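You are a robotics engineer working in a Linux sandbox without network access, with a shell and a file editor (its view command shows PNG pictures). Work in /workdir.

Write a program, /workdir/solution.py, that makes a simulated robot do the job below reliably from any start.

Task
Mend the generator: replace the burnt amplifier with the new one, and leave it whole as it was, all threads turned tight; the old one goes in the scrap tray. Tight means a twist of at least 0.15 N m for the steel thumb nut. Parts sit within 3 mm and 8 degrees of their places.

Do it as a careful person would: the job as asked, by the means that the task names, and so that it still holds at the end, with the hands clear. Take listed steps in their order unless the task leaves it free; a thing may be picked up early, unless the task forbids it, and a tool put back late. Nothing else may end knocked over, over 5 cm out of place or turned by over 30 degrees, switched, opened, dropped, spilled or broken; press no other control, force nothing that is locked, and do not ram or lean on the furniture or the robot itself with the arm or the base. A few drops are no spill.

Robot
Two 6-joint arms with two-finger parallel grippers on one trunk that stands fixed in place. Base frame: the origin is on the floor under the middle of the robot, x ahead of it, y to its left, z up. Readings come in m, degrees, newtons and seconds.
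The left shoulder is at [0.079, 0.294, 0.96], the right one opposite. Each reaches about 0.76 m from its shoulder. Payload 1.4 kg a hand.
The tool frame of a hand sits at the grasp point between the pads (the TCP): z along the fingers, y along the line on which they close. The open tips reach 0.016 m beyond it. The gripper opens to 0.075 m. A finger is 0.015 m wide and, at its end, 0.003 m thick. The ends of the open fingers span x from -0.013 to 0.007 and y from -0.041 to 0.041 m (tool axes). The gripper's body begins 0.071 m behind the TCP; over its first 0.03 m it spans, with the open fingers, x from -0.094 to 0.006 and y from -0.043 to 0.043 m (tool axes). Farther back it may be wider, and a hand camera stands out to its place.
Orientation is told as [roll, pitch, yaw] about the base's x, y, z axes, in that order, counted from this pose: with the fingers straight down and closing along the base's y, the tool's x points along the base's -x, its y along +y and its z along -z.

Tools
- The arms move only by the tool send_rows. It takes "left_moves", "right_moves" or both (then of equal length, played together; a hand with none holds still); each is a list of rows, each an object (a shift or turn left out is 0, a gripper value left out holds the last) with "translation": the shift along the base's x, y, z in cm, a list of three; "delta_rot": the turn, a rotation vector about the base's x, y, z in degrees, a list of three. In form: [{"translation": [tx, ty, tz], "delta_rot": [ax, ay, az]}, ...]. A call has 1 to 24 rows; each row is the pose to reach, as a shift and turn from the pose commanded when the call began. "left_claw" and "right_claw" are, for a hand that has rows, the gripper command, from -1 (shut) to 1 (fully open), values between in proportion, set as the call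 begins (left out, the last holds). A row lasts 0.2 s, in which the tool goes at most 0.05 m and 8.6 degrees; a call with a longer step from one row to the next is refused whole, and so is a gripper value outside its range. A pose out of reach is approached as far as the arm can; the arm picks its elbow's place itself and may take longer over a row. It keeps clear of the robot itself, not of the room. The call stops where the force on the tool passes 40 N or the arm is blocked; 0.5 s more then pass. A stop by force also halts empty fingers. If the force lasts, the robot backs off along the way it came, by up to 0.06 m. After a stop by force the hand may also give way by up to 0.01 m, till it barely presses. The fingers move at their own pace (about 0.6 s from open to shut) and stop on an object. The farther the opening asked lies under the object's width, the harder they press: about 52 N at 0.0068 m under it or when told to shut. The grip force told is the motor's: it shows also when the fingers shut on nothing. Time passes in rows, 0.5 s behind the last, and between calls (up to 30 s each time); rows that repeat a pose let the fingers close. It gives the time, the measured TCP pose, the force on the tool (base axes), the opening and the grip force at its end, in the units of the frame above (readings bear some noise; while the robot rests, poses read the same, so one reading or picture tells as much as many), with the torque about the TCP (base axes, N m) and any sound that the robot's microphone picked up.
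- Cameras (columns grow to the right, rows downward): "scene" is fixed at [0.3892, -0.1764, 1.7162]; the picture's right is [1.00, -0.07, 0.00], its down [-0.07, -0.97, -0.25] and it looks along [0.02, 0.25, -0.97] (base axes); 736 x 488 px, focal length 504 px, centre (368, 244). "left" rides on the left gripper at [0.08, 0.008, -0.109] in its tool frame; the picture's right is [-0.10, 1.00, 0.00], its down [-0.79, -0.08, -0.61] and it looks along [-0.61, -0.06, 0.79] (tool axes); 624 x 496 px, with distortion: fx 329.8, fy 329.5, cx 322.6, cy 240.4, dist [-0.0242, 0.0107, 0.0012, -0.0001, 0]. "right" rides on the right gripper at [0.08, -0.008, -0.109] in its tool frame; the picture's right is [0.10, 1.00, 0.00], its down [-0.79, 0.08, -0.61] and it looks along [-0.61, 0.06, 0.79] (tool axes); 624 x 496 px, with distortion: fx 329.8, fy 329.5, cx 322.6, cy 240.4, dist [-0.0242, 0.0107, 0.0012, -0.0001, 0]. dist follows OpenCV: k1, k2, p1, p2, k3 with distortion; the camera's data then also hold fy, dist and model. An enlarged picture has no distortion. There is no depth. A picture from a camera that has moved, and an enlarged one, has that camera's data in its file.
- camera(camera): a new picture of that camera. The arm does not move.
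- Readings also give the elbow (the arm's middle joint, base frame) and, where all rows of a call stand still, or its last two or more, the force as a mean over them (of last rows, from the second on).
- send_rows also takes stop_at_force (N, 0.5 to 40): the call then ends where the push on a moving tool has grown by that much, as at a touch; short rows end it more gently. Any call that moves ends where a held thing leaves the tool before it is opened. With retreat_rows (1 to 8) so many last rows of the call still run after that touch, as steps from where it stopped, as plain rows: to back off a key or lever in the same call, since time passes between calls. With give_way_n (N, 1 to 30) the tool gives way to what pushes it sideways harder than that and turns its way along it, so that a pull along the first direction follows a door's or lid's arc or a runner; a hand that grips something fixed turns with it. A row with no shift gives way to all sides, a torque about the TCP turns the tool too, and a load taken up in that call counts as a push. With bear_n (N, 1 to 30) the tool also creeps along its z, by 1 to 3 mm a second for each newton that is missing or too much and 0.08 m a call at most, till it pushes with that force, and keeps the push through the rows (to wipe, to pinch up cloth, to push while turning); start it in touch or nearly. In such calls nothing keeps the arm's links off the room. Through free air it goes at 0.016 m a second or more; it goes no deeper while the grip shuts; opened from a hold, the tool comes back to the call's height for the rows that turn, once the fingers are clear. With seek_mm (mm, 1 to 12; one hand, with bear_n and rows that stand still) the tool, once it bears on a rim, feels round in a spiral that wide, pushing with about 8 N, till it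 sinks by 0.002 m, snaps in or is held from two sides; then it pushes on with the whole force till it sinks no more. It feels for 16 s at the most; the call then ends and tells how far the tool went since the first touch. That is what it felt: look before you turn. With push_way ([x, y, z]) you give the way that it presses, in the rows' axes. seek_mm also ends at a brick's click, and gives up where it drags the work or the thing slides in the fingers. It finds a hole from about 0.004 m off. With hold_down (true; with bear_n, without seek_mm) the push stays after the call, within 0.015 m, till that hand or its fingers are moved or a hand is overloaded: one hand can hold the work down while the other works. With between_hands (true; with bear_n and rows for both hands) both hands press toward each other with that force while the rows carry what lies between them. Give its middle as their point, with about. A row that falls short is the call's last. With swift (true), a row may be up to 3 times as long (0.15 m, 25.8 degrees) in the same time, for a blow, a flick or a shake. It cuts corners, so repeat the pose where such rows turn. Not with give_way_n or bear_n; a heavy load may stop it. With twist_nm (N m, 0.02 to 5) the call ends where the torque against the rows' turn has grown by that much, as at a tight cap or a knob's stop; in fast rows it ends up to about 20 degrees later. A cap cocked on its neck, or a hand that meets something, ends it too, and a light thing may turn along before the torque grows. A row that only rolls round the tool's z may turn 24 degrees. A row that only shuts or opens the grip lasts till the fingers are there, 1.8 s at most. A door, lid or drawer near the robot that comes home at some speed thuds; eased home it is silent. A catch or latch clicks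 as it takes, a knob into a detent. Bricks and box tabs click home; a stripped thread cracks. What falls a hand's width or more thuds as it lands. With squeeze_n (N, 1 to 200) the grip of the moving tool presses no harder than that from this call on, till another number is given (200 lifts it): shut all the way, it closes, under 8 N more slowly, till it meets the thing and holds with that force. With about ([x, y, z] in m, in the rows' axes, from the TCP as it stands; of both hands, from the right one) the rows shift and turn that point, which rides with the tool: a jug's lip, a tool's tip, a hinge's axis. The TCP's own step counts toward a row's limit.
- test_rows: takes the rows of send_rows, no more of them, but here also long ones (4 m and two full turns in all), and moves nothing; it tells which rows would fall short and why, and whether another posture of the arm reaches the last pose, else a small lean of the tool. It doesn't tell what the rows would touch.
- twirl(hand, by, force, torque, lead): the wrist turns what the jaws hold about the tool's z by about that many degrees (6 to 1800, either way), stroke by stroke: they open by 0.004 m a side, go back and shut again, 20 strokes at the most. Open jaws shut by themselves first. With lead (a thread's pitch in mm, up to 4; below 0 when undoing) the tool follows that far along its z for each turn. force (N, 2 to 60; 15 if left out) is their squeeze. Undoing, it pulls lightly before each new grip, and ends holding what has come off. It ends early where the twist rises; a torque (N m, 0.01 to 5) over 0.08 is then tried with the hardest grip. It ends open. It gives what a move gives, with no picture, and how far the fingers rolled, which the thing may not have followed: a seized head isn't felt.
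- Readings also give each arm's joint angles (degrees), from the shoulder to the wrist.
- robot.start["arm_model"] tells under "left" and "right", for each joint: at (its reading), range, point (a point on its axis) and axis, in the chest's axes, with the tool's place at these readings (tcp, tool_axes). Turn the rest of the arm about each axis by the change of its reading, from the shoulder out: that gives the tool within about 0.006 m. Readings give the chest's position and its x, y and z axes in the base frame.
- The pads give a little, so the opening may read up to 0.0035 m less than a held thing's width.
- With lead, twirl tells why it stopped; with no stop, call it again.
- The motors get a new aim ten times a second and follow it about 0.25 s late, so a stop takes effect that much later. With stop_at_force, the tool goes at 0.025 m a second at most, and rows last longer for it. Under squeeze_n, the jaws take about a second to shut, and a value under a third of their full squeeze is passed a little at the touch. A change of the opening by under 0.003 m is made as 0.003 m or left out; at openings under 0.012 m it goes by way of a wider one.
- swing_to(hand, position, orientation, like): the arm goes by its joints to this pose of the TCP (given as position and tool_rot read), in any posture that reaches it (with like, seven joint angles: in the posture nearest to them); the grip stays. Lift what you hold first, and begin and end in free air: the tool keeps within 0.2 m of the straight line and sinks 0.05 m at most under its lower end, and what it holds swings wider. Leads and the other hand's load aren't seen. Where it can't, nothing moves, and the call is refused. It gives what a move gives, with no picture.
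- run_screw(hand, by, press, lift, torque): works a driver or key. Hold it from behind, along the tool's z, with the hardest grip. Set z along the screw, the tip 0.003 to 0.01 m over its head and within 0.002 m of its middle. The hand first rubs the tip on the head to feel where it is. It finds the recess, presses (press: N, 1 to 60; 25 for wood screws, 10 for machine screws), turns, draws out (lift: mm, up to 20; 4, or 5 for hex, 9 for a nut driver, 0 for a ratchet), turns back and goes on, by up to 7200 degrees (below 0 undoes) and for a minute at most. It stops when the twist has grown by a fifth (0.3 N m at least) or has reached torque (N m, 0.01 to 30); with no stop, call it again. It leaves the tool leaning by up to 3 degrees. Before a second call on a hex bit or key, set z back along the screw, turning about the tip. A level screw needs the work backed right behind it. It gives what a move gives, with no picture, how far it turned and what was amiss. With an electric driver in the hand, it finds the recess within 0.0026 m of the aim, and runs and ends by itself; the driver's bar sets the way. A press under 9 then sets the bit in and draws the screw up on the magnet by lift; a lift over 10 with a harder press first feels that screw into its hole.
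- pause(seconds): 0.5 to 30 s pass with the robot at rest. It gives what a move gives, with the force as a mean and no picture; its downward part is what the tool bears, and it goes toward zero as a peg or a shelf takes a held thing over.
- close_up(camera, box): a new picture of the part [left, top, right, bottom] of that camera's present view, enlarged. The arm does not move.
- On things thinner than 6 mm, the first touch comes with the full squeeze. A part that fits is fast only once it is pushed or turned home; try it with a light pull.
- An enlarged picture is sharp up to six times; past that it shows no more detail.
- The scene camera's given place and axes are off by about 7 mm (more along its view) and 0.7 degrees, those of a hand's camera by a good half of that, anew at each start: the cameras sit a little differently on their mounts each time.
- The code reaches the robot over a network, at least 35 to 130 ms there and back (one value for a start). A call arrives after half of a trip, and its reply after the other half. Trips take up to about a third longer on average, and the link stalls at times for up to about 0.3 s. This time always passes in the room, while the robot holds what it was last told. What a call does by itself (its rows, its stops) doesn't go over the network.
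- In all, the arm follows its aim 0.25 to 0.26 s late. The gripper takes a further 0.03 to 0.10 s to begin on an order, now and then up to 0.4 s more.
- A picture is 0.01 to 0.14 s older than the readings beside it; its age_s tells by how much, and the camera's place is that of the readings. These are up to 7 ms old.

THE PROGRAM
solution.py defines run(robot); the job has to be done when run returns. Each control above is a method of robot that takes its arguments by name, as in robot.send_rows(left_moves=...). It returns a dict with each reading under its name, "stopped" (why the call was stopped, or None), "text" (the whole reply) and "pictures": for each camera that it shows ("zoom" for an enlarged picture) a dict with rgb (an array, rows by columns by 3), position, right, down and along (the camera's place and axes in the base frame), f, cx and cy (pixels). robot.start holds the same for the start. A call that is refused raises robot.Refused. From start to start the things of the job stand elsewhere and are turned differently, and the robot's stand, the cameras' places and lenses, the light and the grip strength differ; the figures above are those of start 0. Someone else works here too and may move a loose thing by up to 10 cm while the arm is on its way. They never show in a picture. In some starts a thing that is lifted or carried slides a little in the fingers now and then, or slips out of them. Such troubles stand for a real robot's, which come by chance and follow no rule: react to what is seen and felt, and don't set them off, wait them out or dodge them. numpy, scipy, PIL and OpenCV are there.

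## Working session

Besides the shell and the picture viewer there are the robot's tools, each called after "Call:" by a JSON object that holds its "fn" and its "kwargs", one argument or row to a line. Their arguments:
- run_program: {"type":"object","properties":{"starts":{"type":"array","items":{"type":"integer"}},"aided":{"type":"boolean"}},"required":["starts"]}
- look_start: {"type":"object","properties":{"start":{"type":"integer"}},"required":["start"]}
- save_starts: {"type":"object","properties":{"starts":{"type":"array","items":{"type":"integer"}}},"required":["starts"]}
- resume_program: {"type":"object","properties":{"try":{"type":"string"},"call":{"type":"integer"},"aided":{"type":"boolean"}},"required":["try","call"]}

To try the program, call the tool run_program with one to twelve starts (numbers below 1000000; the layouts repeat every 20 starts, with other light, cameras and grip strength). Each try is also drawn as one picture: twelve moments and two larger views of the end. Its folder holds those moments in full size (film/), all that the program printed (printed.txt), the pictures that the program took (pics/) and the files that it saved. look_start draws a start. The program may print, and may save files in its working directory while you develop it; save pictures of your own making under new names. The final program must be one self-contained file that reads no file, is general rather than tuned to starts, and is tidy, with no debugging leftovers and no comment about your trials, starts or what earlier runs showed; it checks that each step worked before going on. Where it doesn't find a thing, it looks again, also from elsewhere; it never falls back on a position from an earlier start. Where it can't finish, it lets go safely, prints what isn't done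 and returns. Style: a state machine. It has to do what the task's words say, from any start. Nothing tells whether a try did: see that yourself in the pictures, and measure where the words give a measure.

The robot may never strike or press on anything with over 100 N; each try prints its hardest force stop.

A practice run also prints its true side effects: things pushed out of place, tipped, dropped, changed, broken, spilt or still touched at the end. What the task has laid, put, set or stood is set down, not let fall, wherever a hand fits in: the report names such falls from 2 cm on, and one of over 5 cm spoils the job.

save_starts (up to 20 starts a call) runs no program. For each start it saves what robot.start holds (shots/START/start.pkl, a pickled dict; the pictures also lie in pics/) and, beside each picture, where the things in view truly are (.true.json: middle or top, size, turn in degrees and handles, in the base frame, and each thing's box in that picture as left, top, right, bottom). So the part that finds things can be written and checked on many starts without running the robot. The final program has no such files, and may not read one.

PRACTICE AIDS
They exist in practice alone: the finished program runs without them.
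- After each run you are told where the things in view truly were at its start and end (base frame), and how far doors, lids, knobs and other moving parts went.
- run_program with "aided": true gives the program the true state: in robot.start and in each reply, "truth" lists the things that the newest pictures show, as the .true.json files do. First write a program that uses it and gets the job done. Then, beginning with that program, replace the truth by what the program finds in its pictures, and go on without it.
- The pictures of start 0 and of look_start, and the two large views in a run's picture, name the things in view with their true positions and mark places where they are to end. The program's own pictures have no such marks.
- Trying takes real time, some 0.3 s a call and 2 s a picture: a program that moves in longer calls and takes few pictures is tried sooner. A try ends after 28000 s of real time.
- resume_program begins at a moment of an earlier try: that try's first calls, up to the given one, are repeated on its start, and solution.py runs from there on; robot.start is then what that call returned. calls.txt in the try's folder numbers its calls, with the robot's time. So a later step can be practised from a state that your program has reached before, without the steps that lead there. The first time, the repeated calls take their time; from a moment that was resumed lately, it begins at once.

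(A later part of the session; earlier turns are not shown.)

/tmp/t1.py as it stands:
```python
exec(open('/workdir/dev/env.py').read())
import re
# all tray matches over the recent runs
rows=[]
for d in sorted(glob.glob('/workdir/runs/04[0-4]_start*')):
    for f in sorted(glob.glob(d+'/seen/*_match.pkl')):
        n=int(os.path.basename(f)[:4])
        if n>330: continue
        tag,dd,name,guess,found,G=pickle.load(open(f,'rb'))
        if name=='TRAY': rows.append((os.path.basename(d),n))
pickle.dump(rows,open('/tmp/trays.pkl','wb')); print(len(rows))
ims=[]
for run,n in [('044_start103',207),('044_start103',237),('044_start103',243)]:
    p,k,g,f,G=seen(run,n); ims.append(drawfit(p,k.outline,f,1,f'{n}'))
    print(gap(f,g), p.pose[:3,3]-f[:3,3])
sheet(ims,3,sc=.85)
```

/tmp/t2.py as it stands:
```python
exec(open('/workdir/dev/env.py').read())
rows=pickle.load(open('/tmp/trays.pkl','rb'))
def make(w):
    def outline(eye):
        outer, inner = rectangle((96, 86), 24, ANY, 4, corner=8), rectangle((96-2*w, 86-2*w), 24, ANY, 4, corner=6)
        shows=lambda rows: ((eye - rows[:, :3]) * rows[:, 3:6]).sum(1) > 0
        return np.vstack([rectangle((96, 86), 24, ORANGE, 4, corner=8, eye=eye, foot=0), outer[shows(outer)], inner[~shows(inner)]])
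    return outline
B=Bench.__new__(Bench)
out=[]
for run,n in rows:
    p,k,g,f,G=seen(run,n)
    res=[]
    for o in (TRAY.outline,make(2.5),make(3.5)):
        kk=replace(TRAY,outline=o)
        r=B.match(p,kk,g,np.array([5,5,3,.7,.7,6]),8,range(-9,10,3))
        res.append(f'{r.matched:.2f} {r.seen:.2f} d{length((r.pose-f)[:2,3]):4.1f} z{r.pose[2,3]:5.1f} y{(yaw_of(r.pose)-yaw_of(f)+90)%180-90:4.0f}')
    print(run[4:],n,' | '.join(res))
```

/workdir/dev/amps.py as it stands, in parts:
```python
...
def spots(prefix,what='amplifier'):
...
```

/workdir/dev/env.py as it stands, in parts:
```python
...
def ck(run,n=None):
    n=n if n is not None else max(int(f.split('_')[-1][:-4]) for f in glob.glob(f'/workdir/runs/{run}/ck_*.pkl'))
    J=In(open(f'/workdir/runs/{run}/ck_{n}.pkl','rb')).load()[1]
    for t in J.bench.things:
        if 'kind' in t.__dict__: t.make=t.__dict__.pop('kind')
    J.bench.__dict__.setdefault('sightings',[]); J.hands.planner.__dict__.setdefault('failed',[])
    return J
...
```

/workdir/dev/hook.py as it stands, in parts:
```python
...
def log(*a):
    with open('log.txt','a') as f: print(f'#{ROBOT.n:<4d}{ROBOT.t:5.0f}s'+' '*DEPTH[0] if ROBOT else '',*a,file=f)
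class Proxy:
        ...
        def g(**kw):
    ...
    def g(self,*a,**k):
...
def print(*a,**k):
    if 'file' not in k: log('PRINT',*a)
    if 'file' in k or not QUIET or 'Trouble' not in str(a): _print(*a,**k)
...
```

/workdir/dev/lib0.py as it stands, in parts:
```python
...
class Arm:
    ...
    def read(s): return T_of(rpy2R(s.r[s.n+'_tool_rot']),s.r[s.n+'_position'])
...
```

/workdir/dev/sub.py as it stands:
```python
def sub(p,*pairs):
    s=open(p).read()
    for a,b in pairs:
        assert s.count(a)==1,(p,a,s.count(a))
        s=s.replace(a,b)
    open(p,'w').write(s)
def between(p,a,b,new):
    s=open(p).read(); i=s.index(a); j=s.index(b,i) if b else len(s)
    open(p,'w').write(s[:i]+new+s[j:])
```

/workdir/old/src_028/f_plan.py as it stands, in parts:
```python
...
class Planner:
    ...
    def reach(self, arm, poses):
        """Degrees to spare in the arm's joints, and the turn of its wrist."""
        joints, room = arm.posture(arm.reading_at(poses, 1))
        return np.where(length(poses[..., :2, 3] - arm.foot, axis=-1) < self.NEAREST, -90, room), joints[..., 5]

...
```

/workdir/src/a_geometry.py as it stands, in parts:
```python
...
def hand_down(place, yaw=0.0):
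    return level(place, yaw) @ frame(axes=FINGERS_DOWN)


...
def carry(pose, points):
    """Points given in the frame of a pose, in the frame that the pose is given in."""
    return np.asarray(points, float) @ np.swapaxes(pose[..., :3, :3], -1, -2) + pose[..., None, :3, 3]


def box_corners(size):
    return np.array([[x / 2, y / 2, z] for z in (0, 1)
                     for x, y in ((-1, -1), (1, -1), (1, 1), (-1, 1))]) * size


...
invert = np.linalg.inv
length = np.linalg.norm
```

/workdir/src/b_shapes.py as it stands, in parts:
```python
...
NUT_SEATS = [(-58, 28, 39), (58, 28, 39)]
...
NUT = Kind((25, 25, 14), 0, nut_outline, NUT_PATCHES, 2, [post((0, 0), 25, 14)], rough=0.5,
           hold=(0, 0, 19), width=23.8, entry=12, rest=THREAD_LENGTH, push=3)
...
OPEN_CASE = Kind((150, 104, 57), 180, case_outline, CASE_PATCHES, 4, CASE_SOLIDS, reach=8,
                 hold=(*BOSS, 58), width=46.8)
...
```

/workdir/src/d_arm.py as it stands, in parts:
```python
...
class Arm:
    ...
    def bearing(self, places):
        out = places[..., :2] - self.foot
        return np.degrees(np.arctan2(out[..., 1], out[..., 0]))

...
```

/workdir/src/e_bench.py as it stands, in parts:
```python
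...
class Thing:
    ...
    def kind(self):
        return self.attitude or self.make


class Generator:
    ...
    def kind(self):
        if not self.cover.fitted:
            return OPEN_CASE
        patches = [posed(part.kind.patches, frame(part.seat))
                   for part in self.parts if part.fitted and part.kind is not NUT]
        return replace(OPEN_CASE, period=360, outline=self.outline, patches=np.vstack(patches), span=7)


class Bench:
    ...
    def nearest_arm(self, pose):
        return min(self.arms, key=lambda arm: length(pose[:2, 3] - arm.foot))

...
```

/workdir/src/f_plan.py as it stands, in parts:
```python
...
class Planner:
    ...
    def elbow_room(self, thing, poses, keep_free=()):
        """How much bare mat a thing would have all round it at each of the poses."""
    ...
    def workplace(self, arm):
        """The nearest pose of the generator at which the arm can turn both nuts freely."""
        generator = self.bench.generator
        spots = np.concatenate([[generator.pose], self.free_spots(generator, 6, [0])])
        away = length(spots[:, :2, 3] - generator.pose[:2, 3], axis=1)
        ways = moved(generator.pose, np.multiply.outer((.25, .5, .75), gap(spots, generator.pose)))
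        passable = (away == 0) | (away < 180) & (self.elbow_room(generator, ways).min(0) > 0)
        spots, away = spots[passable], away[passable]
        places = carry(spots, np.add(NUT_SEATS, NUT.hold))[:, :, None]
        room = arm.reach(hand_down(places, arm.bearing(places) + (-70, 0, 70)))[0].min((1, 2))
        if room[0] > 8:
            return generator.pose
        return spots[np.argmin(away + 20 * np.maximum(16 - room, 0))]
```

```bash
cd /workdir && cat src/h_job.py && cat dev/t2.py && cat dev/env.py && cat dev/t1.py
```

```text
# --------------------------------------------------------------------------------------- job

class State(Enum):
    SURVEY = "find the things"
    DRAW_NEAR = "bring the generator within reach"
    PULL_KNOBS = "pull off the knobs"
    UNDO_NUTS = "undo the nuts"
    LIFT_COVER = "lift off the cover"
    SCRAP_AMPLIFIER = "lay the burnt amplifier in the scrap tray"
    FIT_AMPLIFIER = "plug in the new amplifier"
    FIT_COVER = "put the cover on"
    TIGHTEN_NUTS = "turn the nuts on tight"
    FIT_KNOBS = "push the knobs on"
    PUT_BACK = "put the generator back in its place"
    DONE = "done"


class Job:
    """The state machine. The method of each state does what is left of its step and gives the next state."""

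    ATTEMPTS = 8

    def __init__(self, robot):
        self.robot = robot
        self.bench = Bench(robot)
        self.hands = Hands(self.bench)
        self.state = State.SURVEY
        self.failures = Counter()
        self.finished = set()           # nuts and knobs that are back for good

    def run(self):
        while self.state is not State.DONE and self.failures[self.state] < self.ATTEMPTS:
            try:
                self.recover()
                self.state = getattr(self, self.state.name.lower())()
            except (Trouble, self.robot.Refused) as trouble:
                print(f"Trouble in '{self.state.value}': {trouble}.")
                self.failures[self.state] += 1
        self.withdraw()

    def recover(self):
        """Empties the hands and clears up what fell, so that every state begins alike."""
        for arm in self.bench.arms:
            if arm.held is not None:
                self.hands.free(arm)
        for thing in self.bench.things:
            if thing.fallen:
                self.hands.rescue(thing)

    def withdraw(self):
        """Lets go, takes the arms away and tells what is left undone."""
        for arm, _ in product(self.bench.arms, range(3)):
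            with suppress(Trouble, self.robot.Refused):
                if arm.held is not None:
                    self.hands.free(arm)
                self.bench.rest(arm)
        left = [state.value for state in list(State)[list(State).index(self.state):-1]]
        print(f"Not done: {'; '.join(left)}." if left else "The generator is mended.")

    def survey(self):
        bench = self.bench
        if bench.generator.pose is None:
            bench.find(bench.generator)
        bench.generator.pose = on_mat(bench.generator.pose)
        arm = bench.nearest_arm(bench.generator.pose)
        for each in sorted(bench.arms, key=lambda each: each is arm):
            bench.calibrate(each)
        bench.employ(arm)
        for pose in bench.lookouts(arm)[4::-1]:
            with suppress(Trouble):
                arm.travel(pose)
            picture = bench.view(arm)
            for thing in (bench.tray, bench.new):
                if thing.pose is None:
                    bench.detect(partial(bench.view, arm), picture, thing, level(bench.MIDDLE), 400, 2)
            bench.chart(picture.without(map(bench.box_of, bench.standing())))
        for thing in (bench.tray, bench.new):
            if thing.pose is None:
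                bench.find(thing)
        return State.DRAW_NEAR

    def draw_near(self):
        generator = self.bench.generator
        goal = self.hands.planner.workplace(self.bench.nearest_arm(generator.pose))
        if goal is not generator.pose:
            self.hands.shift_generator(goal)
        return State.PULL_KNOBS

    def pull_knobs(self):
        for knob in self.bench.knobs:
            if knob.fitted:
                self.hands.park(self.hands.take(knob))
        return State.UNDO_NUTS

    def undo_nuts(self):
        for nut in self.bench.nuts:
            if nut.fitted:
                self.hands.park(self.hands.unscrew(nut))
        return State.LIFT_COVER

    def lift_cover(self):
        hands, cover = self.hands, self.bench.cover
        if cover.fitted:
            arm, hold, _ = hands.planner.taking(cover, self.bench.arms)
            self.bench.employ(arm)
            hands.clear_place(arm, cover, hold)         # once it is held, the cover hides its place
            hands.park(hands.take(cover))
        return State.SCRAP_AMPLIFIER

    def scrap_amplifier(self):
        if not self.scrapped():
            self.hands.lay(*self.hands.fetch(self.bench.burnt, self.hands.planner.tray_places(), seated=False))
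            if not self.scrapped():
                raise Trouble("the burnt amplifier is not in the scrap tray")
        return State.FIT_AMPLIFIER

    def scrapped(self):
        """Looks at the tray, and tells whether the burnt amplifier lies in it."""
        bench, burnt, tray = self.bench, self.bench.burnt, self.bench.tray
        arm = bench.nearest_arm(tray.pose)
        bench.employ(arm)
        bench.inspect(arm, tray)
        if burnt.fitted:
            return False
        bench.detect(partial(bench.view, arm), bench.view(arm), burnt, raised(on_mat(tray.pose), TRAY_FLOOR), 30)
        return bench.in_tray(burnt)

    def fit_amplifier(self):
        self.hands.fit_part(self.bench.new)
        return State.FIT_COVER

    def fit_cover(self):
        self.hands.fit_part(self.bench.cover)
        return State.TIGHTEN_NUTS

    def tighten_nuts(self):
        for nut in self.bench.nuts:
            if not nut.fitted:
                self.hands.fit_part(nut)
            if nut not in self.finished:
                self.hands.screw_down(nut)
                self.finished.add(nut)
        return State.FIT_KNOBS

    def fit_knobs(self):
        for knob in self.bench.knobs:
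            if knob not in self.finished:
                self.hands.fit_part(knob)
                self.finished.add(knob)
        return State.PUT_BACK

    def put_back(self):
        if self.bench.generator.home is not None:
            self.hands.shift_generator(self.bench.generator.home)
        return State.DONE


def run(robot):
    Job(robot).run()
exec(open('/workdir/dev/env.py').read())
def graze(p,arm,T,t): 
    w=arm.reach(T[None])[1]*np.sign(arm.axes[5,2]); return p.grazing(T[None],w,t,p.obstacles(t,False))
for run,n in (('057_start167',551),('057_start161',266)):
    J=ck(run,n); b,p=J.bench,J.hands.planner
    arm=[a for a in b.arms if a.held][0]; t=arm.held
    T=on_mat(arm.pose@t.grip)@invert(t.grip); print(run,'graze',graze(p,arm,T,t),graze(p,arm,arm.pose,t),'cost',p.cost(arm,T[None],t))
for run,n in (('061_start1016',256),('061_start1012',239),('056_start148',236)):
    J=ck(run,n); b,p=J.bench,J.hands.planner; k=b.new
    print(run,gap(invert(b.generator.pose)@k.pose,np.eye(4)),p.elbow_room(k,k.pose))
    for kind in (k.make,k.make.attitudes[0].crosswise):
      k.attitude=kind; holds,app=grasps(k.kind)
      for arm in b.arms:
        c=p.cost(arm,k.pose@app,k); i=np.argsort(c.ravel())[:2]
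        for j in i:
            T=(k.pose@app).reshape(-1,4,4)[j]
            if c.ravel()[j]<1000: print('  ',kind.width,arm.side,c.ravel()[j].round(),yaw_of(T).round(),lean_of(T).round(),graze(p,arm,T,k))
import glob
for f in sorted(glob.glob('/workdir/src/[a-z]_*.py')): exec(compile(open(f).read(),f,'exec'))
import pickle,os,sys,time
np.set_printoptions(precision=1,suppress=True,linewidth=220)
def pic_of(d):
    p=Picture.__new__(Picture); p.__dict__.update(d); p.image=p.image.astype(np.float32); return p
def seen(run,n):
    tag,d,name,guess,found,G=pickle.load(open(glob.glob(f'/workdir/runs/{run}/seen/{n:04d}_*.pkl')[0],'rb')); return pic_of(d),eval(name or 'None'),guess,found,G
class In(pickle.Unpickler):
    def persistent_load(s,k): return None if k=='ROBOT' else eval(k)
def ck(run,n=None):
    n=n if n is not None else max(int(f.split('_')[-1][:-4]) for f in glob.glob(f'/workdir/runs/{run}/ck_*.pkl'))
    J=In(open(f'/workdir/runs/{run}/ck_{n}.pkl','rb')).load()[1]
    for t in J.bench.things:
        if 'kind' in t.__dict__: t.make=t.__dict__.pop('kind')
    J.bench.__dict__.setdefault('sightings',[]); J.hands.planner.__dict__.setdefault('failed',[])
    return J
def drawfit(p,outline,pose,sc=1,text=''):
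    im=np.clip((p.image[...,::-1]/255)**.7*255,0,255).astype(np.uint8).copy(); im[p.hidden>0]//=2
    im=cv2.resize(im,None,fx=sc,fy=sc)
    if outline is not None:
      e=outline(carry(invert(pose),p.pose[None,:3,3])[0]); g=max(1,.25*p.focal[0]/length(p.pose[:3,3]-pose[:3,3]))
      m,a,f=trace_edges(p,pose,e,2*g); px=p.pixels(carry(pose,e[:,:3])); r=((px-m)*a).sum(1)
      for u,ok,rr in zip(px,f,r):
        if abs(u).max()<3000: cv2.circle(im,tuple(np.round(((u+.5)*sc-.5)*16).astype(int)),24,(0,255,0) if ok and abs(rr)<g else (0,0,255),-1,cv2.LINE_AA,4)
    cv2.putText(im,text,(4,20),0,.7,(0,255,255),2,cv2.LINE_AA)
    return im
def sheet(ims,cols,name='/workdir/view/m.png',sc=1):
    h=max(i.shape[0] for i in ims);w=max(i.shape[1] for i in ims)
    ims=[np.pad(i,((0,h-i.shape[0]),(0,w-i.shape[1]),(0,0))) for i in ims]; ims+=[ims[0]*0]*(-len(ims)%cols)
    cv2.imwrite(name,cv2.resize(np.vstack([np.hstack(ims[i:i+cols]) for i in range(0,len(ims),cols)]),None,fx=sc,fy=sc,interpolation=cv2.INTER_AREA))
def rectified(p,ref,z,half=30,s=8):
    g=(np.arange(int(2*half*s))+.5)/s-half
    P=np.stack(np.broadcast_arrays(g[None,:],-g[:,None],float(z)),-1)
    im=np.clip((p.colours(p.pixels(carry(ref,P)))[...,::-1]/255)**.6*255,0,255).astype(np.uint8).copy()
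    for k in range(-int(half//5)*5,int(half)+1,5):
        q=int((k+half)*s); im[q-1:q,::6]=(0,255,255); im[::6,q-1:q]=(0,255,255)
    return im
def drawmap(b,text=''):
    im=np.repeat((60+120*b.bare)[...,None],3,2).astype(np.uint8)
    for t in b.standing(): im[b.footprint(t.pose,t.kind.size)]=(0,0,255) if t is b.new else (0,160,255) if t is b.tray else (200,160,0)
    im=cv2.resize(im[::-1],None,fx=1.6,fy=1.6,interpolation=cv2.INTER_NEAREST); cv2.putText(im,text,(4,20),0,.7,(0,255,255),2); return im
import sys,glob,re
which=sys.argv[1]
src=open('/workdir/dev/env.py').read().replace('/workdir/src/',f'/workdir/{which}/')
exec(src)
out={}
t0=time.process_time()
for run in sorted(glob.glob("runs/056_*")+glob.glob("runs/047_*")):
    run=run[5:]
    marks=re.findall(r'#(\d+) .*===== (.*)',open(f'runs/{run}/log.txt').read())
    for n,tag in marks:
        try: J=ck(run,int(n))
        except Exception as e: continue
        b,p=J.bench,J.hands.planner
        def d(T): T=invert(b.generator.pose)@T; return f'{T[:3,3].round()} y{yaw_of(T):.0f} l{lean_of(T):.0f}'
        def fetch(thing,goals,seated):
            holds=grasps(thing.kind)[0]
            onward={arm:p.setting(arm,thing,holds,goals,seated).min(1) for arm in b.arms}
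            m=min(c.min() for c in onward.values())
            arm,h,g=p.taking(thing,b.arms,{a:np.minimum(c,m+p.RELAY) for a,c in onward.items()})
            return f'{arm.side} y{yaw_of(g):.0f} l{lean_of(g):.0f} m{m:.0f}'
        try:
            if tag=='PULL_KNOBS':
                r=[]
                for k in b.knobs:
                    arm,h,g=p.taking(k,b.arms); r.append(f'{arm.side} y{yaw_of(g):.0f} '+d(p.parking(arm,k,h)))
            elif tag=='LIFT_COVER':
                arm,h,g=p.taking(b.cover,b.arms); r=f'{arm.side} y{yaw_of(g):.0f} '+d(p.parking(arm,b.cover,h))
            elif tag=='SCRAP_AMPLIFIER' and b.burnt.fitted: r=fetch(b.burnt,p.tray_places(),False)
            elif tag=='FIT_AMPLIFIER': r=fetch(b.new,p.seats(b.new),True)
            elif tag=='FIT_COVER': r=fetch(b.cover,p.seats(b.cover),True)
            elif tag=='TIGHTEN_NUTS': r=fetch(b.nuts[0],p.seats(b.nuts[0]),True)
            elif tag=='FIT_KNOBS': r=fetch(b.knobs[0],p.seats(b.knobs[0]),True)
            else: continue
        except Trouble as e: r="TROUBLE "+str(e)
        except Exception as e: continue
        print(run,n,tag,r,flush=True)
print('cpu',time.process_time()-t0)
```

```bash
cd /workdir && cat src/e_bench.py
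```

```text
# ------------------------------------------------------------------------------------- bench

@dataclass(eq=False)
class Thing:
    name: str
    make: Kind
    seat: tuple = None          # its place in the generator
    fitted: bool = False
    rise: float = 0.0           # how far a nut is up its thread
    fallen: bool = False        # it left the fingers by itself and has not been set upright since
    attitude: Kind = None       # how it lies then, once that has been seen
    pose: np.ndarray = None     # in the world, while it lies loose
    grip: np.ndarray = None     # in the tool frame, while it is held

    @property
    def kind(self):
        return self.attitude or self.make


class Generator:
    """The case and whatever is fitted on top of it, as one thing."""

    name, make, fitted, fallen = "generator", OPEN_CASE, False, False

    def __init__(self, cover, knobs, nuts):
        self.cover, self.parts = cover, [cover, *knobs, *nuts]
        self.pose = self.grip = None
        self.home = None        # where it stood before it was drawn near

    def outline(self, eye):
        return np.vstack([outline_at(frame(part.seat + part.rise * UP), part.kind.outline, eye)
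                          for part in self.parts if part.fitted])

    @property
    def kind(self):
        if not self.cover.fitted:
            return OPEN_CASE
        patches = [posed(part.kind.patches, frame(part.seat))
                   for part in self.parts if part.fitted and part.kind is not NUT]
        return replace(OPEN_CASE, period=360, outline=self.outline, patches=np.vstack(patches), span=7)


class Bench:
    """What is known of the things on the bench, and the looking that keeps it true."""

    MIDDLE, CELL, CELLS = np.array([400.0, 50.0, 0.0]), 4.0, 130    # of the map of the mat

    def __init__(self, robot):
        self.robot = robot
        self.arms = [Arm(robot, side) for side in ("left", "right")]
        self.cover = Thing("cover", COVER, COVER_SEAT, True)
        self.knobs = [Thing(f"{name} knob", KNOB, seat, True) for name, seat in zip(("pitch", "volume"), KNOB_SEATS)]
        self.nuts = [Thing(f"{name} nut", NUT, seat, True) for name, seat in zip(("left", "right"), NUT_SEATS)]
        self.burnt = Thing("burnt amplifier", BURNT_AMPLIFIER, AMPLIFIER_SEAT, True)
        self.new = Thing("new amplifier", NEW_AMPLIFIER, AMPLIFIER_SEAT)
        self.tray = Thing("scrap tray", TRAY)
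        self.generator = Generator(self.cover, self.knobs, self.nuts)
        self.things = [self.generator, self.cover, *self.knobs, *self.nuts, self.burnt, self.new, self.tray]
        self.cells = self.MIDDLE + grid(self.CELLS, self.CELL)
        self.bare = np.zeros(self.cells.shape[:2], bool)    # where the mat itself was seen
        self.overview = None                                # the last whole picture of the scene
        self.sightings = []                                 # of a fallen thing, as long as they led to nothing
        self.working = None                                 # the arm that is over the bench

    def seat_of(self, thing):
        return self.generator.pose @ frame(thing.seat)

    def pose_of(self, thing):
        return raised(self.seat_of(thing), thing.rise) if thing.fitted else thing.pose

    def standing(self, but=None):
        """The things that stand on the bench by themselves."""
        return [thing for thing in self.things if thing is not but and thing.pose is not None
                and not thing.fitted and not thing.fallen and thing.grip is None]

    def box_of(self, thing):
        return carry(self.pose_of(thing), box_corners(thing.kind.size))

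    def in_tray(self, thing):
        return (abs((invert(self.tray.pose) @ thing.pose)[:2, 3]) < np.array(TRAY.size[:2]) / 2 - 12).all()

    def body(self):
        """The corners of the generator without what stands on it."""
        return carry(self.generator.pose, box_corners((*OPEN_CASE.size[:2], COVER_TOP)))

    def nearest_arm(self, pose):
        return min(self.arms, key=lambda arm: length(pose[:2, 3] - arm.foot))

    # ---- the map of the mat

    def lookup(self, layer, points):
        index = np.round((points - self.MIDDLE)[..., :2] / self.CELL).astype(int) + self.CELLS
        column, row = np.moveaxis(np.clip(index, 0, 2 * self.CELLS), -1, 0)
        return layer[row, column]

    def footprint(self, pose, size):
        return (abs(carry(invert(pose), self.cells)[..., :2]) < np.array(size[:2]) / 2).all(-1)

    def depth_in(self, layer):
        """For each cell, how far it lies inside the marked ones."""
        return self.CELL * cv2.distanceTransform(layer.astype(np.uint8), cv2.DIST_L2, 5)

    def beyond_mat(self, rim=0):
        """For each cell, how far it lies outside the mat, or outside what is left of it without such a rim."""
        core = self.depth_in(self.bare) > rim
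        mat = np.full(core.shape, not core.any(), np.uint8)
        if core.any():
            cv2.fillConvexPoly(mat, cv2.convexHull(cv2.findNonZero(core.astype(np.uint8))), 1)
        return self.depth_in(mat == 0)

    def relief(self):
        """For each cell, the height of the floor on which a small thing would come to rest."""
        generator, closed = self.generator.pose, self.cover.fitted
        boss = length(self.cells - carry(generator, [(*BOSS, 0)]), axis=-1) < 20
        return np.select([boss & closed, self.footprint(generator, np.subtract(OPEN_CASE.size, 8))],
                         [BOSS_TOP, COVER_TOP if closed else CASE_FLOOR])

    def tint(self, picture):
        """For each cell, how its colour differs from that of the mat; NaN where the picture does not tell."""
        colours = picture.squarely(self.cells)
        mat = self.bare | self.footprint(self.generator.pose, (260, 200))
        sample = colours[mat & ~self.footprint(self.generator.pose, OPEN_CASE.size) & np.isfinite(colours[..., 0])]
        return colours - (np.median(sample, 0) if len(sample) > 100 else np.nan)

    def chart(self, picture):
        """Adds to the map what has the colour of the mat round the generator and hangs together with it."""
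        tint = self.tint(picture)
        alike = smoothed((np.ptp(tint, axis=-1) < 0.13) & (abs(tint.mean(-1)) < 0.55), cv2.MORPH_OPEN)
        near = self.footprint(self.generator.pose, np.add(OPEN_CASE.size, 16))
        labels = cv2.connectedComponents((alike | self.bare | near).astype(np.uint8))[1]
        self.bare = smoothed(labels == labels[near][0], cv2.MORPH_CLOSE)

    def vacant(self, arm, place, size):
        """Looks whether a place is still bare, and strikes from the map what has been put there or near it."""
        colour = np.ptp(self.tint(self.view(arm).without(map(self.box_of, self.standing()))), axis=-1)
        foreign = (smoothed(colour > 0.22, cv2.MORPH_OPEN) | (colour > 0.7)) & self.bare
        self.bare &= ~(foreign & self.footprint(place, np.add(size, 90)))
        return not (foreign & self.footprint(place, np.add(size, 30))).any()

    # ---- points of view

    def scene(self, around=None):
        """A picture from the fixed camera; with points of the world, an enlarged one of these."""
        if around is None:
            self.overview = Picture(self.robot.camera(camera="scene")["pictures"]["scene"])
            return self.overview
        box = self.overview.box_round(around, 12)
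        return Picture(self.robot.close_up(camera="scene", box=box)["pictures"]["zoom"])

    def view(self, arm, around=None):
        picture = arm.picture(around)
        if arm.held is not None:
            picture.hide(carry(arm.pose @ arm.held.grip, box_corners(arm.held.kind.size)))
        return picture

    def enlarged(self, look, pose, size):
        """An enlarged picture of a box; without the generator where that may stand in front of it."""
        picture = look(carry(pose, box_corners(size)))
        if self.generator.pose is None or pose[2, 3] > 15:
            return picture
        places = carry(invert(self.generator.pose), [pose[:3, 3], picture.pose[:3, 3]])[:, :2]
        thing, eye = np.trunc(np.clip(2 * places / OPEN_CASE.size[:2], -1, 1))
        return picture.without([self.body()]) if thing.any() and (thing * eye < 1).all() else picture

    def vantage(self, arm, point, height, swing=0.0):
        """A pose of the hand from which its camera looks outwards at a point, leaning if that is far."""
        lean, shift = np.array(list(product((0, 12, 24, 36), (0, 25, 50, *range(-40, -281, -40)))), float).T
        back = 10 + height * np.tan(np.radians(lean)) - np.minimum(shift, 0)
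        place = np.outer(np.maximum(shift, 0), (1, 0, 0)) + point * (1, 1, 0) + height * UP
        poses = (level(place, arm.bearing(point)) @ frame(np.outer(back, (-1, 0, 0)), turn(np.outer(lean, (0, -1, 0))))
                 @ hand_down((0, 0, 0), swing))
        return poses[np.argmin(lean + 0.6 * abs(shift) + 50 * np.maximum(4 - arm.reach(poses)[0], 0))]

    def lookouts(self, arm):
        """Poses from which an arm sees the bench: from close to its foot, then all round the generator."""
        side = np.sign(arm.foot[1])
        poses = [level((*arm.foot, 0), -bearing * side) @ hand_down((210, 0, 200)) for bearing in (50, 0)]
        if self.generator.pose is not None:
            poses += [self.vantage(arm, self.generator.pose[:3, 3], 170, swing) for swing in (0, -55, 55, -100, 100)]
        return poses

    def views(self):
        """Ways to look over the whole bench, one camera after the other; and the leeway that each needs."""
        yield self.scene, 2
        for arm in sorted(self.arms, key=lambda arm: -arm.looks):
            for pose in self.lookouts(arm):
                self.employ(arm)
                with suppress(Trouble):
                    arm.travel(pose, opening=70)
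                yield partial(self.view, arm), 2 if arm.looks else 7
            self.rest(arm)
            yield self.scene, 2

    def rest(self, arm):
        """Takes an arm back and to its own side, out of the way."""
        side = np.sign(arm.foot[1])
        pose = hand_down((*(arm.foot + (130, 150 * side)), 205), 49 * side)
        if length(arm.pose[:3, 3] - pose[:3, 3]) > 50:
            arm.travel(pose)

    def employ(self, arm):
        """Makes room for an arm."""
        for other in self.arms:
            if other is not arm:
                self.rest(other)
        self.working = arm

    def calibrate(self, arm):
        """Pins down an arm's offsets by three views of the generator."""
        for height, swing in ((150, 0), (130, 45), (130, -45), (115, 0), (170, 25), (170, -25)):
            if arm.looks < 3:
                self.employ(arm)
                with suppress(Trouble):
                    arm.travel(self.vantage(arm, self.generator.pose[:3, 3], height, swing), opening=70)
                    self.chart(self.sight(arm))
        if arm.looks < 3:
            raise Trouble(f"the {arm.side} camera gets no clear view of the generator")

    # ---- the generator, which also tells each arm where its hand is

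    def sight(self, arm, disturbed=False):
        """Looks at the generator from the hand. That corrects the hand's pose, or else, where the
        generator may have moved or plainly has, the generator's."""
        generator, kind = self.generator, self.generator.kind
        picture = self.view(arm)
        found = fit(picture, kind.outline, generator.pose, 5, [3, 3, 3, 1, 1, 1])
        lost = arm.looks < 2 or disturbed or not found.good
        if lost or found.matched < 0.8:
            wider = self.match(picture, kind, generator.pose, [15, 15, 15, 5, 5, 5], 140, range(-45, 46, 3))
            if lost or wider.merit > found.merit + 0.1:
                found = wider
        if not found.good:
            raise Trouble("the generator is not in view")
        surprise = gap(found.pose, generator.pose)
        if arm.looks >= 3 and (disturbed or length(surprise[:2]) > 5 or abs(surprise[5]) > 1.5):
            generator.pose = on_mat(found.pose)
        correction = generator.pose @ invert(found.pose)
        arm.learn(correction @ arm.pose)
        picture.pose = correction @ picture.pose
        return picture

    # ---- loose, fitted and held things

    def match(self, picture, kind, guess, doubt, radius=0, yaws=(0,)):
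        """The best fit of a thing from a guess; with a radius, also from searches round the guess,
        there and nearer to and farther from the camera."""
        doubt = np.multiply(doubt, (1, 1, 1, 1, 1, 1 if kind.period else 0.001))
        sight, fits = picture.pose[:3, 3] - guess[:3, 3], []
        for nearer in (None, 0, -1, 1, -2, 2) if radius else (None,):
            start = guess
            if nearer is not None:
                plane = frame(nearer * doubt[2] * sight / length(sight)) @ guess
                start = next(search(picture, kind, plane, radius, yaws))[1]
            fits += [fit(picture, kind.outline, start @ level((x, y, 0), yaw), kind.reach, doubt, kind.rough)
                     for x, y, yaw in kind.aliases]
            best = max(fits, key=lambda found: found.merit)
            if best.good and best.matched > 0.85:
                break
        return best

    def measure(self, look, thing, guess, leeway=1.0, evidence=0.15):
        """Takes the exact pose of a loose thing from an enlarged picture, if it is near the guess.

        Gives the share of its edges that match; it was found if that is over its kind's likeness.
        """
        kind = thing.kind
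        picture = self.enlarged(look, guess, np.add(kind.size, (16, 16, 0)))
        found = self.match(picture, kind, guess, leeway * np.array([5, 5, 3, .7, .7, 6]), 8, range(-9, 10, 3))
        matched = found.matched * (found.matched * found.seen > evidence)
        if matched > kind.likeness:
            thing.pose = found.pose if thing.fallen else level(found.pose[:3, 3], yaw_of(found.pose))
        return matched

    def suspects(self, kind, floors, radius):
        """The likeliest poses for a thing, the best first.

        A floor is a picture, a pose in whose plane it is searched, and a map of what speaks against each place.
        """
        yaws = np.arange(-kind.period / 2, kind.period / 2, 6)
        searches = [search(picture, kind, around, radius, yaws, partial(self.lookup, handicap))
                    for picture, around, handicap in floors]
        return [guess for score, guess in islice(merge(*searches, key=lambda result: -result[0]), 5) if score > 0.22]

    def detect(self, look, picture, thing, around, radius, leeway=1.0):
        """Searches a picture for a thing that stands upright, and checks the likeliest places enlarged."""
        others = [other for other in self.standing(but=thing) if (thing, other) != (self.burnt, self.tray)]
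        floor = picture.without(map(self.box_of, others)), around, self.beyond_mat() > 30
        return any(self.measure(look, thing, guess, leeway, 0.4) > thing.kind.likeness
                   for guess in self.suspects(thing.kind, [floor], radius))

    def find(self, thing):
        around = level(self.MIDDLE, 0 if thing.pose is None else yaw_of(thing.pose))
        if not any(self.detect(look, look(), thing, around, 400, leeway) for look, leeway in self.views()):
            raise Trouble(f"the {thing.name} is nowhere to be seen")

    def inspect(self, arm, thing):
        """Measures a loose thing from above, for it may have been moved; twice if it does not seem to be on the mat."""
        for swing in (0, 50):
            height = (85 if thing.kind.size[0] < 50 else 125) + swing
            arm.travel(self.vantage(arm, thing.pose[:3, 3], height, swing), opening=70)
            found = self.detect(partial(self.view, arm), self.view(arm), thing, on_mat(thing.pose), 140)
            if found and (swing or abs(thing.pose[2, 3]) < 8):
                return
        if thing.kind.attitudes:
            thing.fallen = True
        else:
            self.find(thing)
        raise Trouble(f"the {thing.name} was not where it had been")

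    def offset_of(self, arm, thing):
        """How far a part in the generator is from its seat; None if it is not seen there."""
        seat = self.pose_of(thing)
        picture = self.view(arm, carry(seat, box_corners(np.add(thing.kind.size, (12, 12, 0)))))
        found = self.match(picture, thing.kind, seat, [.5, .5, 4, 1, 1, 1])
        return gap(found.pose, seat) if found.good else None

    def regard(self, arm):
        """Measures how the held thing sits in the fingers."""
        kind, guess = arm.held.kind, arm.pose @ arm.held.grip
        picture = arm.picture(carry(guess, box_corners(np.add(kind.size, (12, 12, 0)))))
        doubt = [3, 3, 3, 2, 2, 2]
        found = self.match(picture, kind, guess, doubt)
        if not found.good:
            found = self.match(picture, kind, guess, np.multiply(doubt, (3, 3, 1, 3, 3, 3)), 15)
        if found.good:
            arm.held.grip = invert(arm.pose) @ found.pose
        return found.good

    # ---- things that fell

    def recognise(self, picture, kinds, guess):
        """The best fit, and its kind, for a thing that lies in an unknown way near the guess."""
        fits, doubt, relief = [], [10, 10, 6, 8, 8, 10], self.relief()

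        def rank(pair):
            found, kind = pair
            afloat = (found.pose - resting(found.pose, kind.size))[2, 3] - self.lookup(relief, found.pose[:3, 3])
            return lean_of(found.pose) / 600 + min(abs(afloat) / 150, 0.1) - found.certainty

        for kind, slanting in product(kinds, (False, True)):
            starts = [slide(picture, kind, frame(guess[:3, 3]) @ pose)
                      for pose in kind.postures() if (lean_of(pose) > 1) == slanting]
            starts.sort(key=lambda start: -start[0])
            fits += [(self.match(picture, kind, pose, doubt), kind) for _, pose in starts[:4]]
        for (found, kind), way in product(sorted(fits, key=rank)[:2], range(0, 360, 90)):
            fits.append((self.match(picture, kind, found.pose @ frame(3.5 * turn(way * UP)[0]), doubt), kind))
        return min(fits, key=rank)

    def spot(self, look, thing, radius):
        """Searches a view for a thing that fell, and takes the most certain sighting if it is good enough.

        It is less likely where the mat never was bare, and where an unsure sighting has led to nothing.
        """
        kinds, relief, beyond = thing.make.attitudes, self.relief(), self.beyond_mat()
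        small = [other for other in self.things if other is not thing and other.kind.size[0] < 50
                 and (other in self.standing() or other.fitted and other in self.generator.parts)]
        picture = look().without(map(self.box_of, small))
        handicap = 0.15 * ~(self.bare | self.footprint(self.tray.pose, (66, 56)) | (beyond > 0)) + (beyond > 90)
        beside = picture.without([self.body()])
        if thing is self.cover:
            relief, beside, handicap = COVER_TOP * (relief > 0), picture, beyond > 90
        floors = [(picture if z else beside, raised(on_mat(thing.pose), z), 2 * handicap + (relief != z))
                  for z in np.unique(relief)]
        best, tried = (0.13, None, None), []
        for guess in chain(*zip_longest(*(self.suspects(kind, floors, radius) for kind in kinds))):
            if guess is None or close_to(guess, tried):
                continue
            tried.append(guess)
            zoom = self.enlarged(look, guess, np.add(thing.make.size, (24, 24, 6)))
            found, kind = self.recognise(zoom, kinds, guess)
            margin = found.certainty - kind.likeness - self.lookup(handicap, found.pose[:3, 3])
            margin -= 0.08 * (margin < 0.3) * close_to(found.pose, self.sightings)
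            margin -= close_to(found.pose, map(self.pose_of, small))
            best = max(best, (margin, found.pose, kind), key=lambda sighting: sighting[0])
            if margin > 0.3:
                break
        if best[1] is not None:
            _, pose, thing.attitude = best
            thing.pose = max(pose, resting(pose, thing.kind.size), key=lambda each: each[2, 3])
        return best[1] is not None

    def seek(self, thing):
        """Finds a thing that fell, and how it lies: from close by where it was lost or is seen from afar."""
        views, height = self.views(), 115 if thing.make.size[0] < 50 else 155
        while True:
            for swing in (0, 50, -50):
                arm, aim = self.nearest_arm(thing.pose), thing.pose[:3, 3]
                self.employ(arm)
                with suppress(Trouble):
                    arm.travel(self.vantage(arm, aim, height + abs(swing), swing), opening=70)
                    if thing is not self.cover and length(aim[:2] - self.generator.pose[:2, 3]) < 110:
                        self.sight(arm)
                seen = self.spot(partial(self.view, arm), thing, 160)
                if seen and (swing or length(thing.pose[:2, 3] - aim[:2]) < 70):
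                    self.sightings.append(thing.pose)
                    return
            if not any(self.spot(look, thing, 400) for look, _ in views):
                raise Trouble(f"the {thing.name} is nowhere to be seen")
```

```bash
cd /workdir && cat > /tmp/ed.py <<'EOF'
exec(open('dev/sub.py').read())
sub('src/f_plan.py',
('''        """The nearest pose of the generator at which the arm can turn both nuts freely."""''',
 '''        """The nearest pose of the generator, well clear of other things, at which the arm can turn both nuts."""'''),
('''        return spots[np.argmin(away + 20 * np.maximum(16 - room, 0))]
''','''        cramped = np.maximum(32 - self.elbow_room(generator, spots), 0)
        return spots[np.argmin(away + 20 * np.maximum(16 - room, 0) + 3 * cramped)]
'''))
EOF
python3 /tmp/ed.py
cat > dev/t6.py <<'EOF'
import sys,glob,re
which=sys.argv[1]
src=open('/workdir/dev/env.py').read().replace('/workdir/src/',f'/workdir/{which}/')
exec(src)
for run in sorted(glob.glob("runs/060_*")+glob.glob("runs/061_*")+glob.glob("runs/056_*")):
    run=run[5:]
    marks=re.findall(r'#(\d+) .*===== (.*)',open(f'runs/{run}/log.txt').read())
    for n,tag in marks:
        if tag!='DRAW_NEAR': continue
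        try: J=ck(run,int(n))
        except Exception as e: continue
        b,p=J.bench,J.hands.planner; g=b.generator
        arm=b.nearest_arm(g.pose)
        goal=p.workplace(arm)
        places=carry(goal,np.add(NUT_SEATS,NUT.hold))[:,None]
        room=arm.reach(hand_down(places,arm.bearing(places)+(-70,0,70)))[0].min()
        def gapto(t):
            pts=carry(invert(goal)@t.pose,box_corners(t.kind.size))[:,:2]
            return length(np.maximum(abs(pts)-np.array(OPEN_CASE.size[:2])/2,0),axis=1).min()
        print(run,int(run.split('start')[1])%20,'stay' if goal is g.pose else (invert(g.pose)@goal)[:2,3].round(),'room %.0f'%room,'elbow %.0f'%p.elbow_room(g,goal),'amp %.0f'%gapto(b.new),(invert(goal)@b.new.pose)[:2,3].round(),'tray %.0f'%gapto(b.tray),flush=True)
EOF
(python3 dev/t6.py old/src_061 > /tmp/a.txt 2>&1 &  python3 dev/t6.py src > /tmp/b.txt 2>&1; wait); paste -d'|' /tmp/a.txt <(cut -d' ' -f3- /tmp/b.txt) | sort -k2,2n
```

```text
060_start1000 0 [-38. -19.] room 16 elbow 67 amp 112 [201.  93.] tray 153|[-38. -19.] room 16 elbow 67 amp 112 [201.  93.] tray 153
060_start1001 1 stay room 15 elbow 9 amp 18 [-117.   52.] tray 35|stay room 15 elbow 9 amp 18 [-117.   52.] tray 35
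060_start1002 2 stay room 22 elbow 20 amp 115 [207. -72.] tray 18|stay room 22 elbow 20 amp 115 [207. -72.] tray 18
060_start1003 3 [-34. -24.] room 17 elbow 34 amp 30 [123. -71.] tray 167|[-34. -24.] room 17 elbow 34 amp 30 [123. -71.] tray 167
060_start1004 4 [-65. -34.] room 16 elbow 50 amp 59 [157. -53.] tray 80|[-65. -34.] room 16 elbow 50 amp 59 [157. -53.] tray 80
060_start1005 5 [-65. -17.] room 16 elbow 76 amp 123 [220. -59.] tray 196|[-65. -17.] room 16 elbow 76 amp 123 [220. -59.] tray 196
061_start1025 5 [-66.   0.] room 16 elbow 93 amp 125 [221. -75.] tray 197|[-66.   0.] room 16 elbow 93 amp 125 [221. -75.] tray 197
061_start1045 5 [-62. -20.] room 16 elbow 73 amp 120 [217. -55.] tray 192|[-62. -20.] room 16 elbow 73 amp 120 [217. -55.] tray 192
056_start146 6 [-122.  -18.] room 16 elbow 73 amp 144 [232. -95.] tray 221|[-122.  -18.] room 16 elbow 73 amp 144 [232. -95.] tray 221
060_start1006 6 [-121.  -19.] room 16 elbow 72 amp 144 [231. -94.] tray 220|[-121.  -19.] room 16 elbow 72 amp 144 [231. -94.] tray 220
061_start1026 6 [-121.  -26.] room 16 elbow 62 amp 142 [231. -87.] tray 220|[-121.  -26.] room 16 elbow 62 amp 142 [231. -87.] tray 220
056_start147 7 stay room 29 elbow 76 amp 75 [166.  46.] tray 131|stay room 29 elbow 76 amp 75 [166.  46.] tray 131
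060_start1007 7 stay room 28 elbow 76 amp 75 [166.  46.] tray 131|stay room 28 elbow 76 amp 75 [166.  46.] tray 131
056_start148 8 [-39.  -6.] room 16 elbow 79 amp 170 [264. -91.] tray 113|[-39.  -6.] room 16 elbow 79 amp 170 [264. -91.] tray 113
060_start1008 8 [-31. -21.] room 16 elbow 63 amp 158 [255. -76.] tray 105|[-31. -21.] room 16 elbow 63 amp 158 [255. -76.] tray 105
056_start149 9 stay room 14 elbow 54 amp 56 [111. 108.] tray 118|stay room 14 elbow 54 amp 56 [111. 108.] tray 118
060_start1009 9 stay room 14 elbow 56 amp 56 [112. 107.] tray 119|stay room 14 elbow 56 amp 56 [112. 107.] tray 119
056_start150 10 [-44.  -5.] room 17 elbow 64 amp 60 [ 98. 133.] tray 176|[-44.  -5.] room 17 elbow 64 amp 60 [ 98. 133.] tray 176
060_start1010 10 [-40.  -2.] room 17 elbow 61 amp 57 [ 95. 130.] tray 173|[-40.  -2.] room 17 elbow 61 amp 57 [ 95. 130.] tray 173
061_start1030 10 [-39. -18.] room 16 elbow 70 amp 71 [ 93. 144.] tray 171|[-39. -18.] room 16 elbow 70 amp 71 [ 93. 144.] tray 171
056_start151 11 [-64. -21.] room 16 elbow 39 amp 36 [-64. 108.] tray 157|[-64. -21.] room 16 elbow 39 amp 36 [-64. 108.] tray 157
060_start1011 11 [-60. -30.] room 16 elbow 49 amp 46 [-68. 117.] tray 153|[-60. -30.] room 16 elbow 49 amp 46 [-68. 117.] tray 153
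056_start152 12 stay room 10 elbow 56 amp 56 [153.  45.] tray 127|stay room 10 elbow 56 amp 56 [153.  45.] tray 127
061_start1012 12 stay room 10 elbow 57 amp 55 [152.  45.] tray 127|stay room 10 elbow 57 amp 55 [152.  45.] tray 127
056_start153 13 [-30.  -7.] room 17 elbow 20 amp 19 [-52. -94.] tray 162|[-36.  10.] room 16 elbow 38 amp 36 [ -46. -111.] tray 167
061_start1013 13 [-30.  -1.] room 16 elbow 29 amp 24 [-51. -99.] tray 162|[-36.   4.] room 17 elbow 34 amp 30 [ -45. -105.] tray 167
056_start154 14 stay room 23 elbow 38 amp 122 [220. -38.] tray 43|stay room 23 elbow 38 amp 122 [220. -38.] tray 43
061_start1014 14 stay room 24 elbow 38 amp 122 [221. -38.] tray 41|stay room 24 elbow 38 amp 122 [221. -38.] tray 41
056_start155 15 [-24.  -8.] room 16 elbow 65 amp 64 [101. 123.] tray 155|[-24.  -8.] room 16 elbow 65 amp 64 [101. 123.] tray 155
061_start1015 15 [-19. -13.] room 16 elbow 67 amp 65 [ 96. 128.] tray 150|[-19. -13.] room 16 elbow 67 amp 65 [ 96. 128.] tray 150
056_start156 16 [-117.  -15.] room 16 elbow 13 amp 11 [-14.  81.] tray 141|[-112.  -43.] room 16 elbow 39 amp 39 [-20. 109.] tray 146
061_start1016 16 [-118.  -10.] room 16 elbow 9 amp 5 [-13.  75.] tray 158|[-112.  -38.] room 16 elbow 37 amp 33 [-19. 103.] tray 163
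056_start157 17 stay room 21 elbow 37 amp 34 [-32. 101.] tray 66|stay room 21 elbow 37 amp 34 [-32. 101.] tray 66
061_start1017 17 stay room 21 elbow 34 amp 34 [-32. 101.] tray 67|stay room 21 elbow 34 amp 34 [-32. 101.] tray 67
061_start1018 18 stay room 14 elbow 34 amp 32 [ 33. 107.] tray 132|stay room 14 elbow 34 amp 32 [ 33. 107.] tray 132
061_start1019 19 [-50. -11.] room 16 elbow 22 amp 23 [-44. -93.] tray 182|[-56.   6.] room 16 elbow 40 amp 40 [ -38. -110.] tray 188
```

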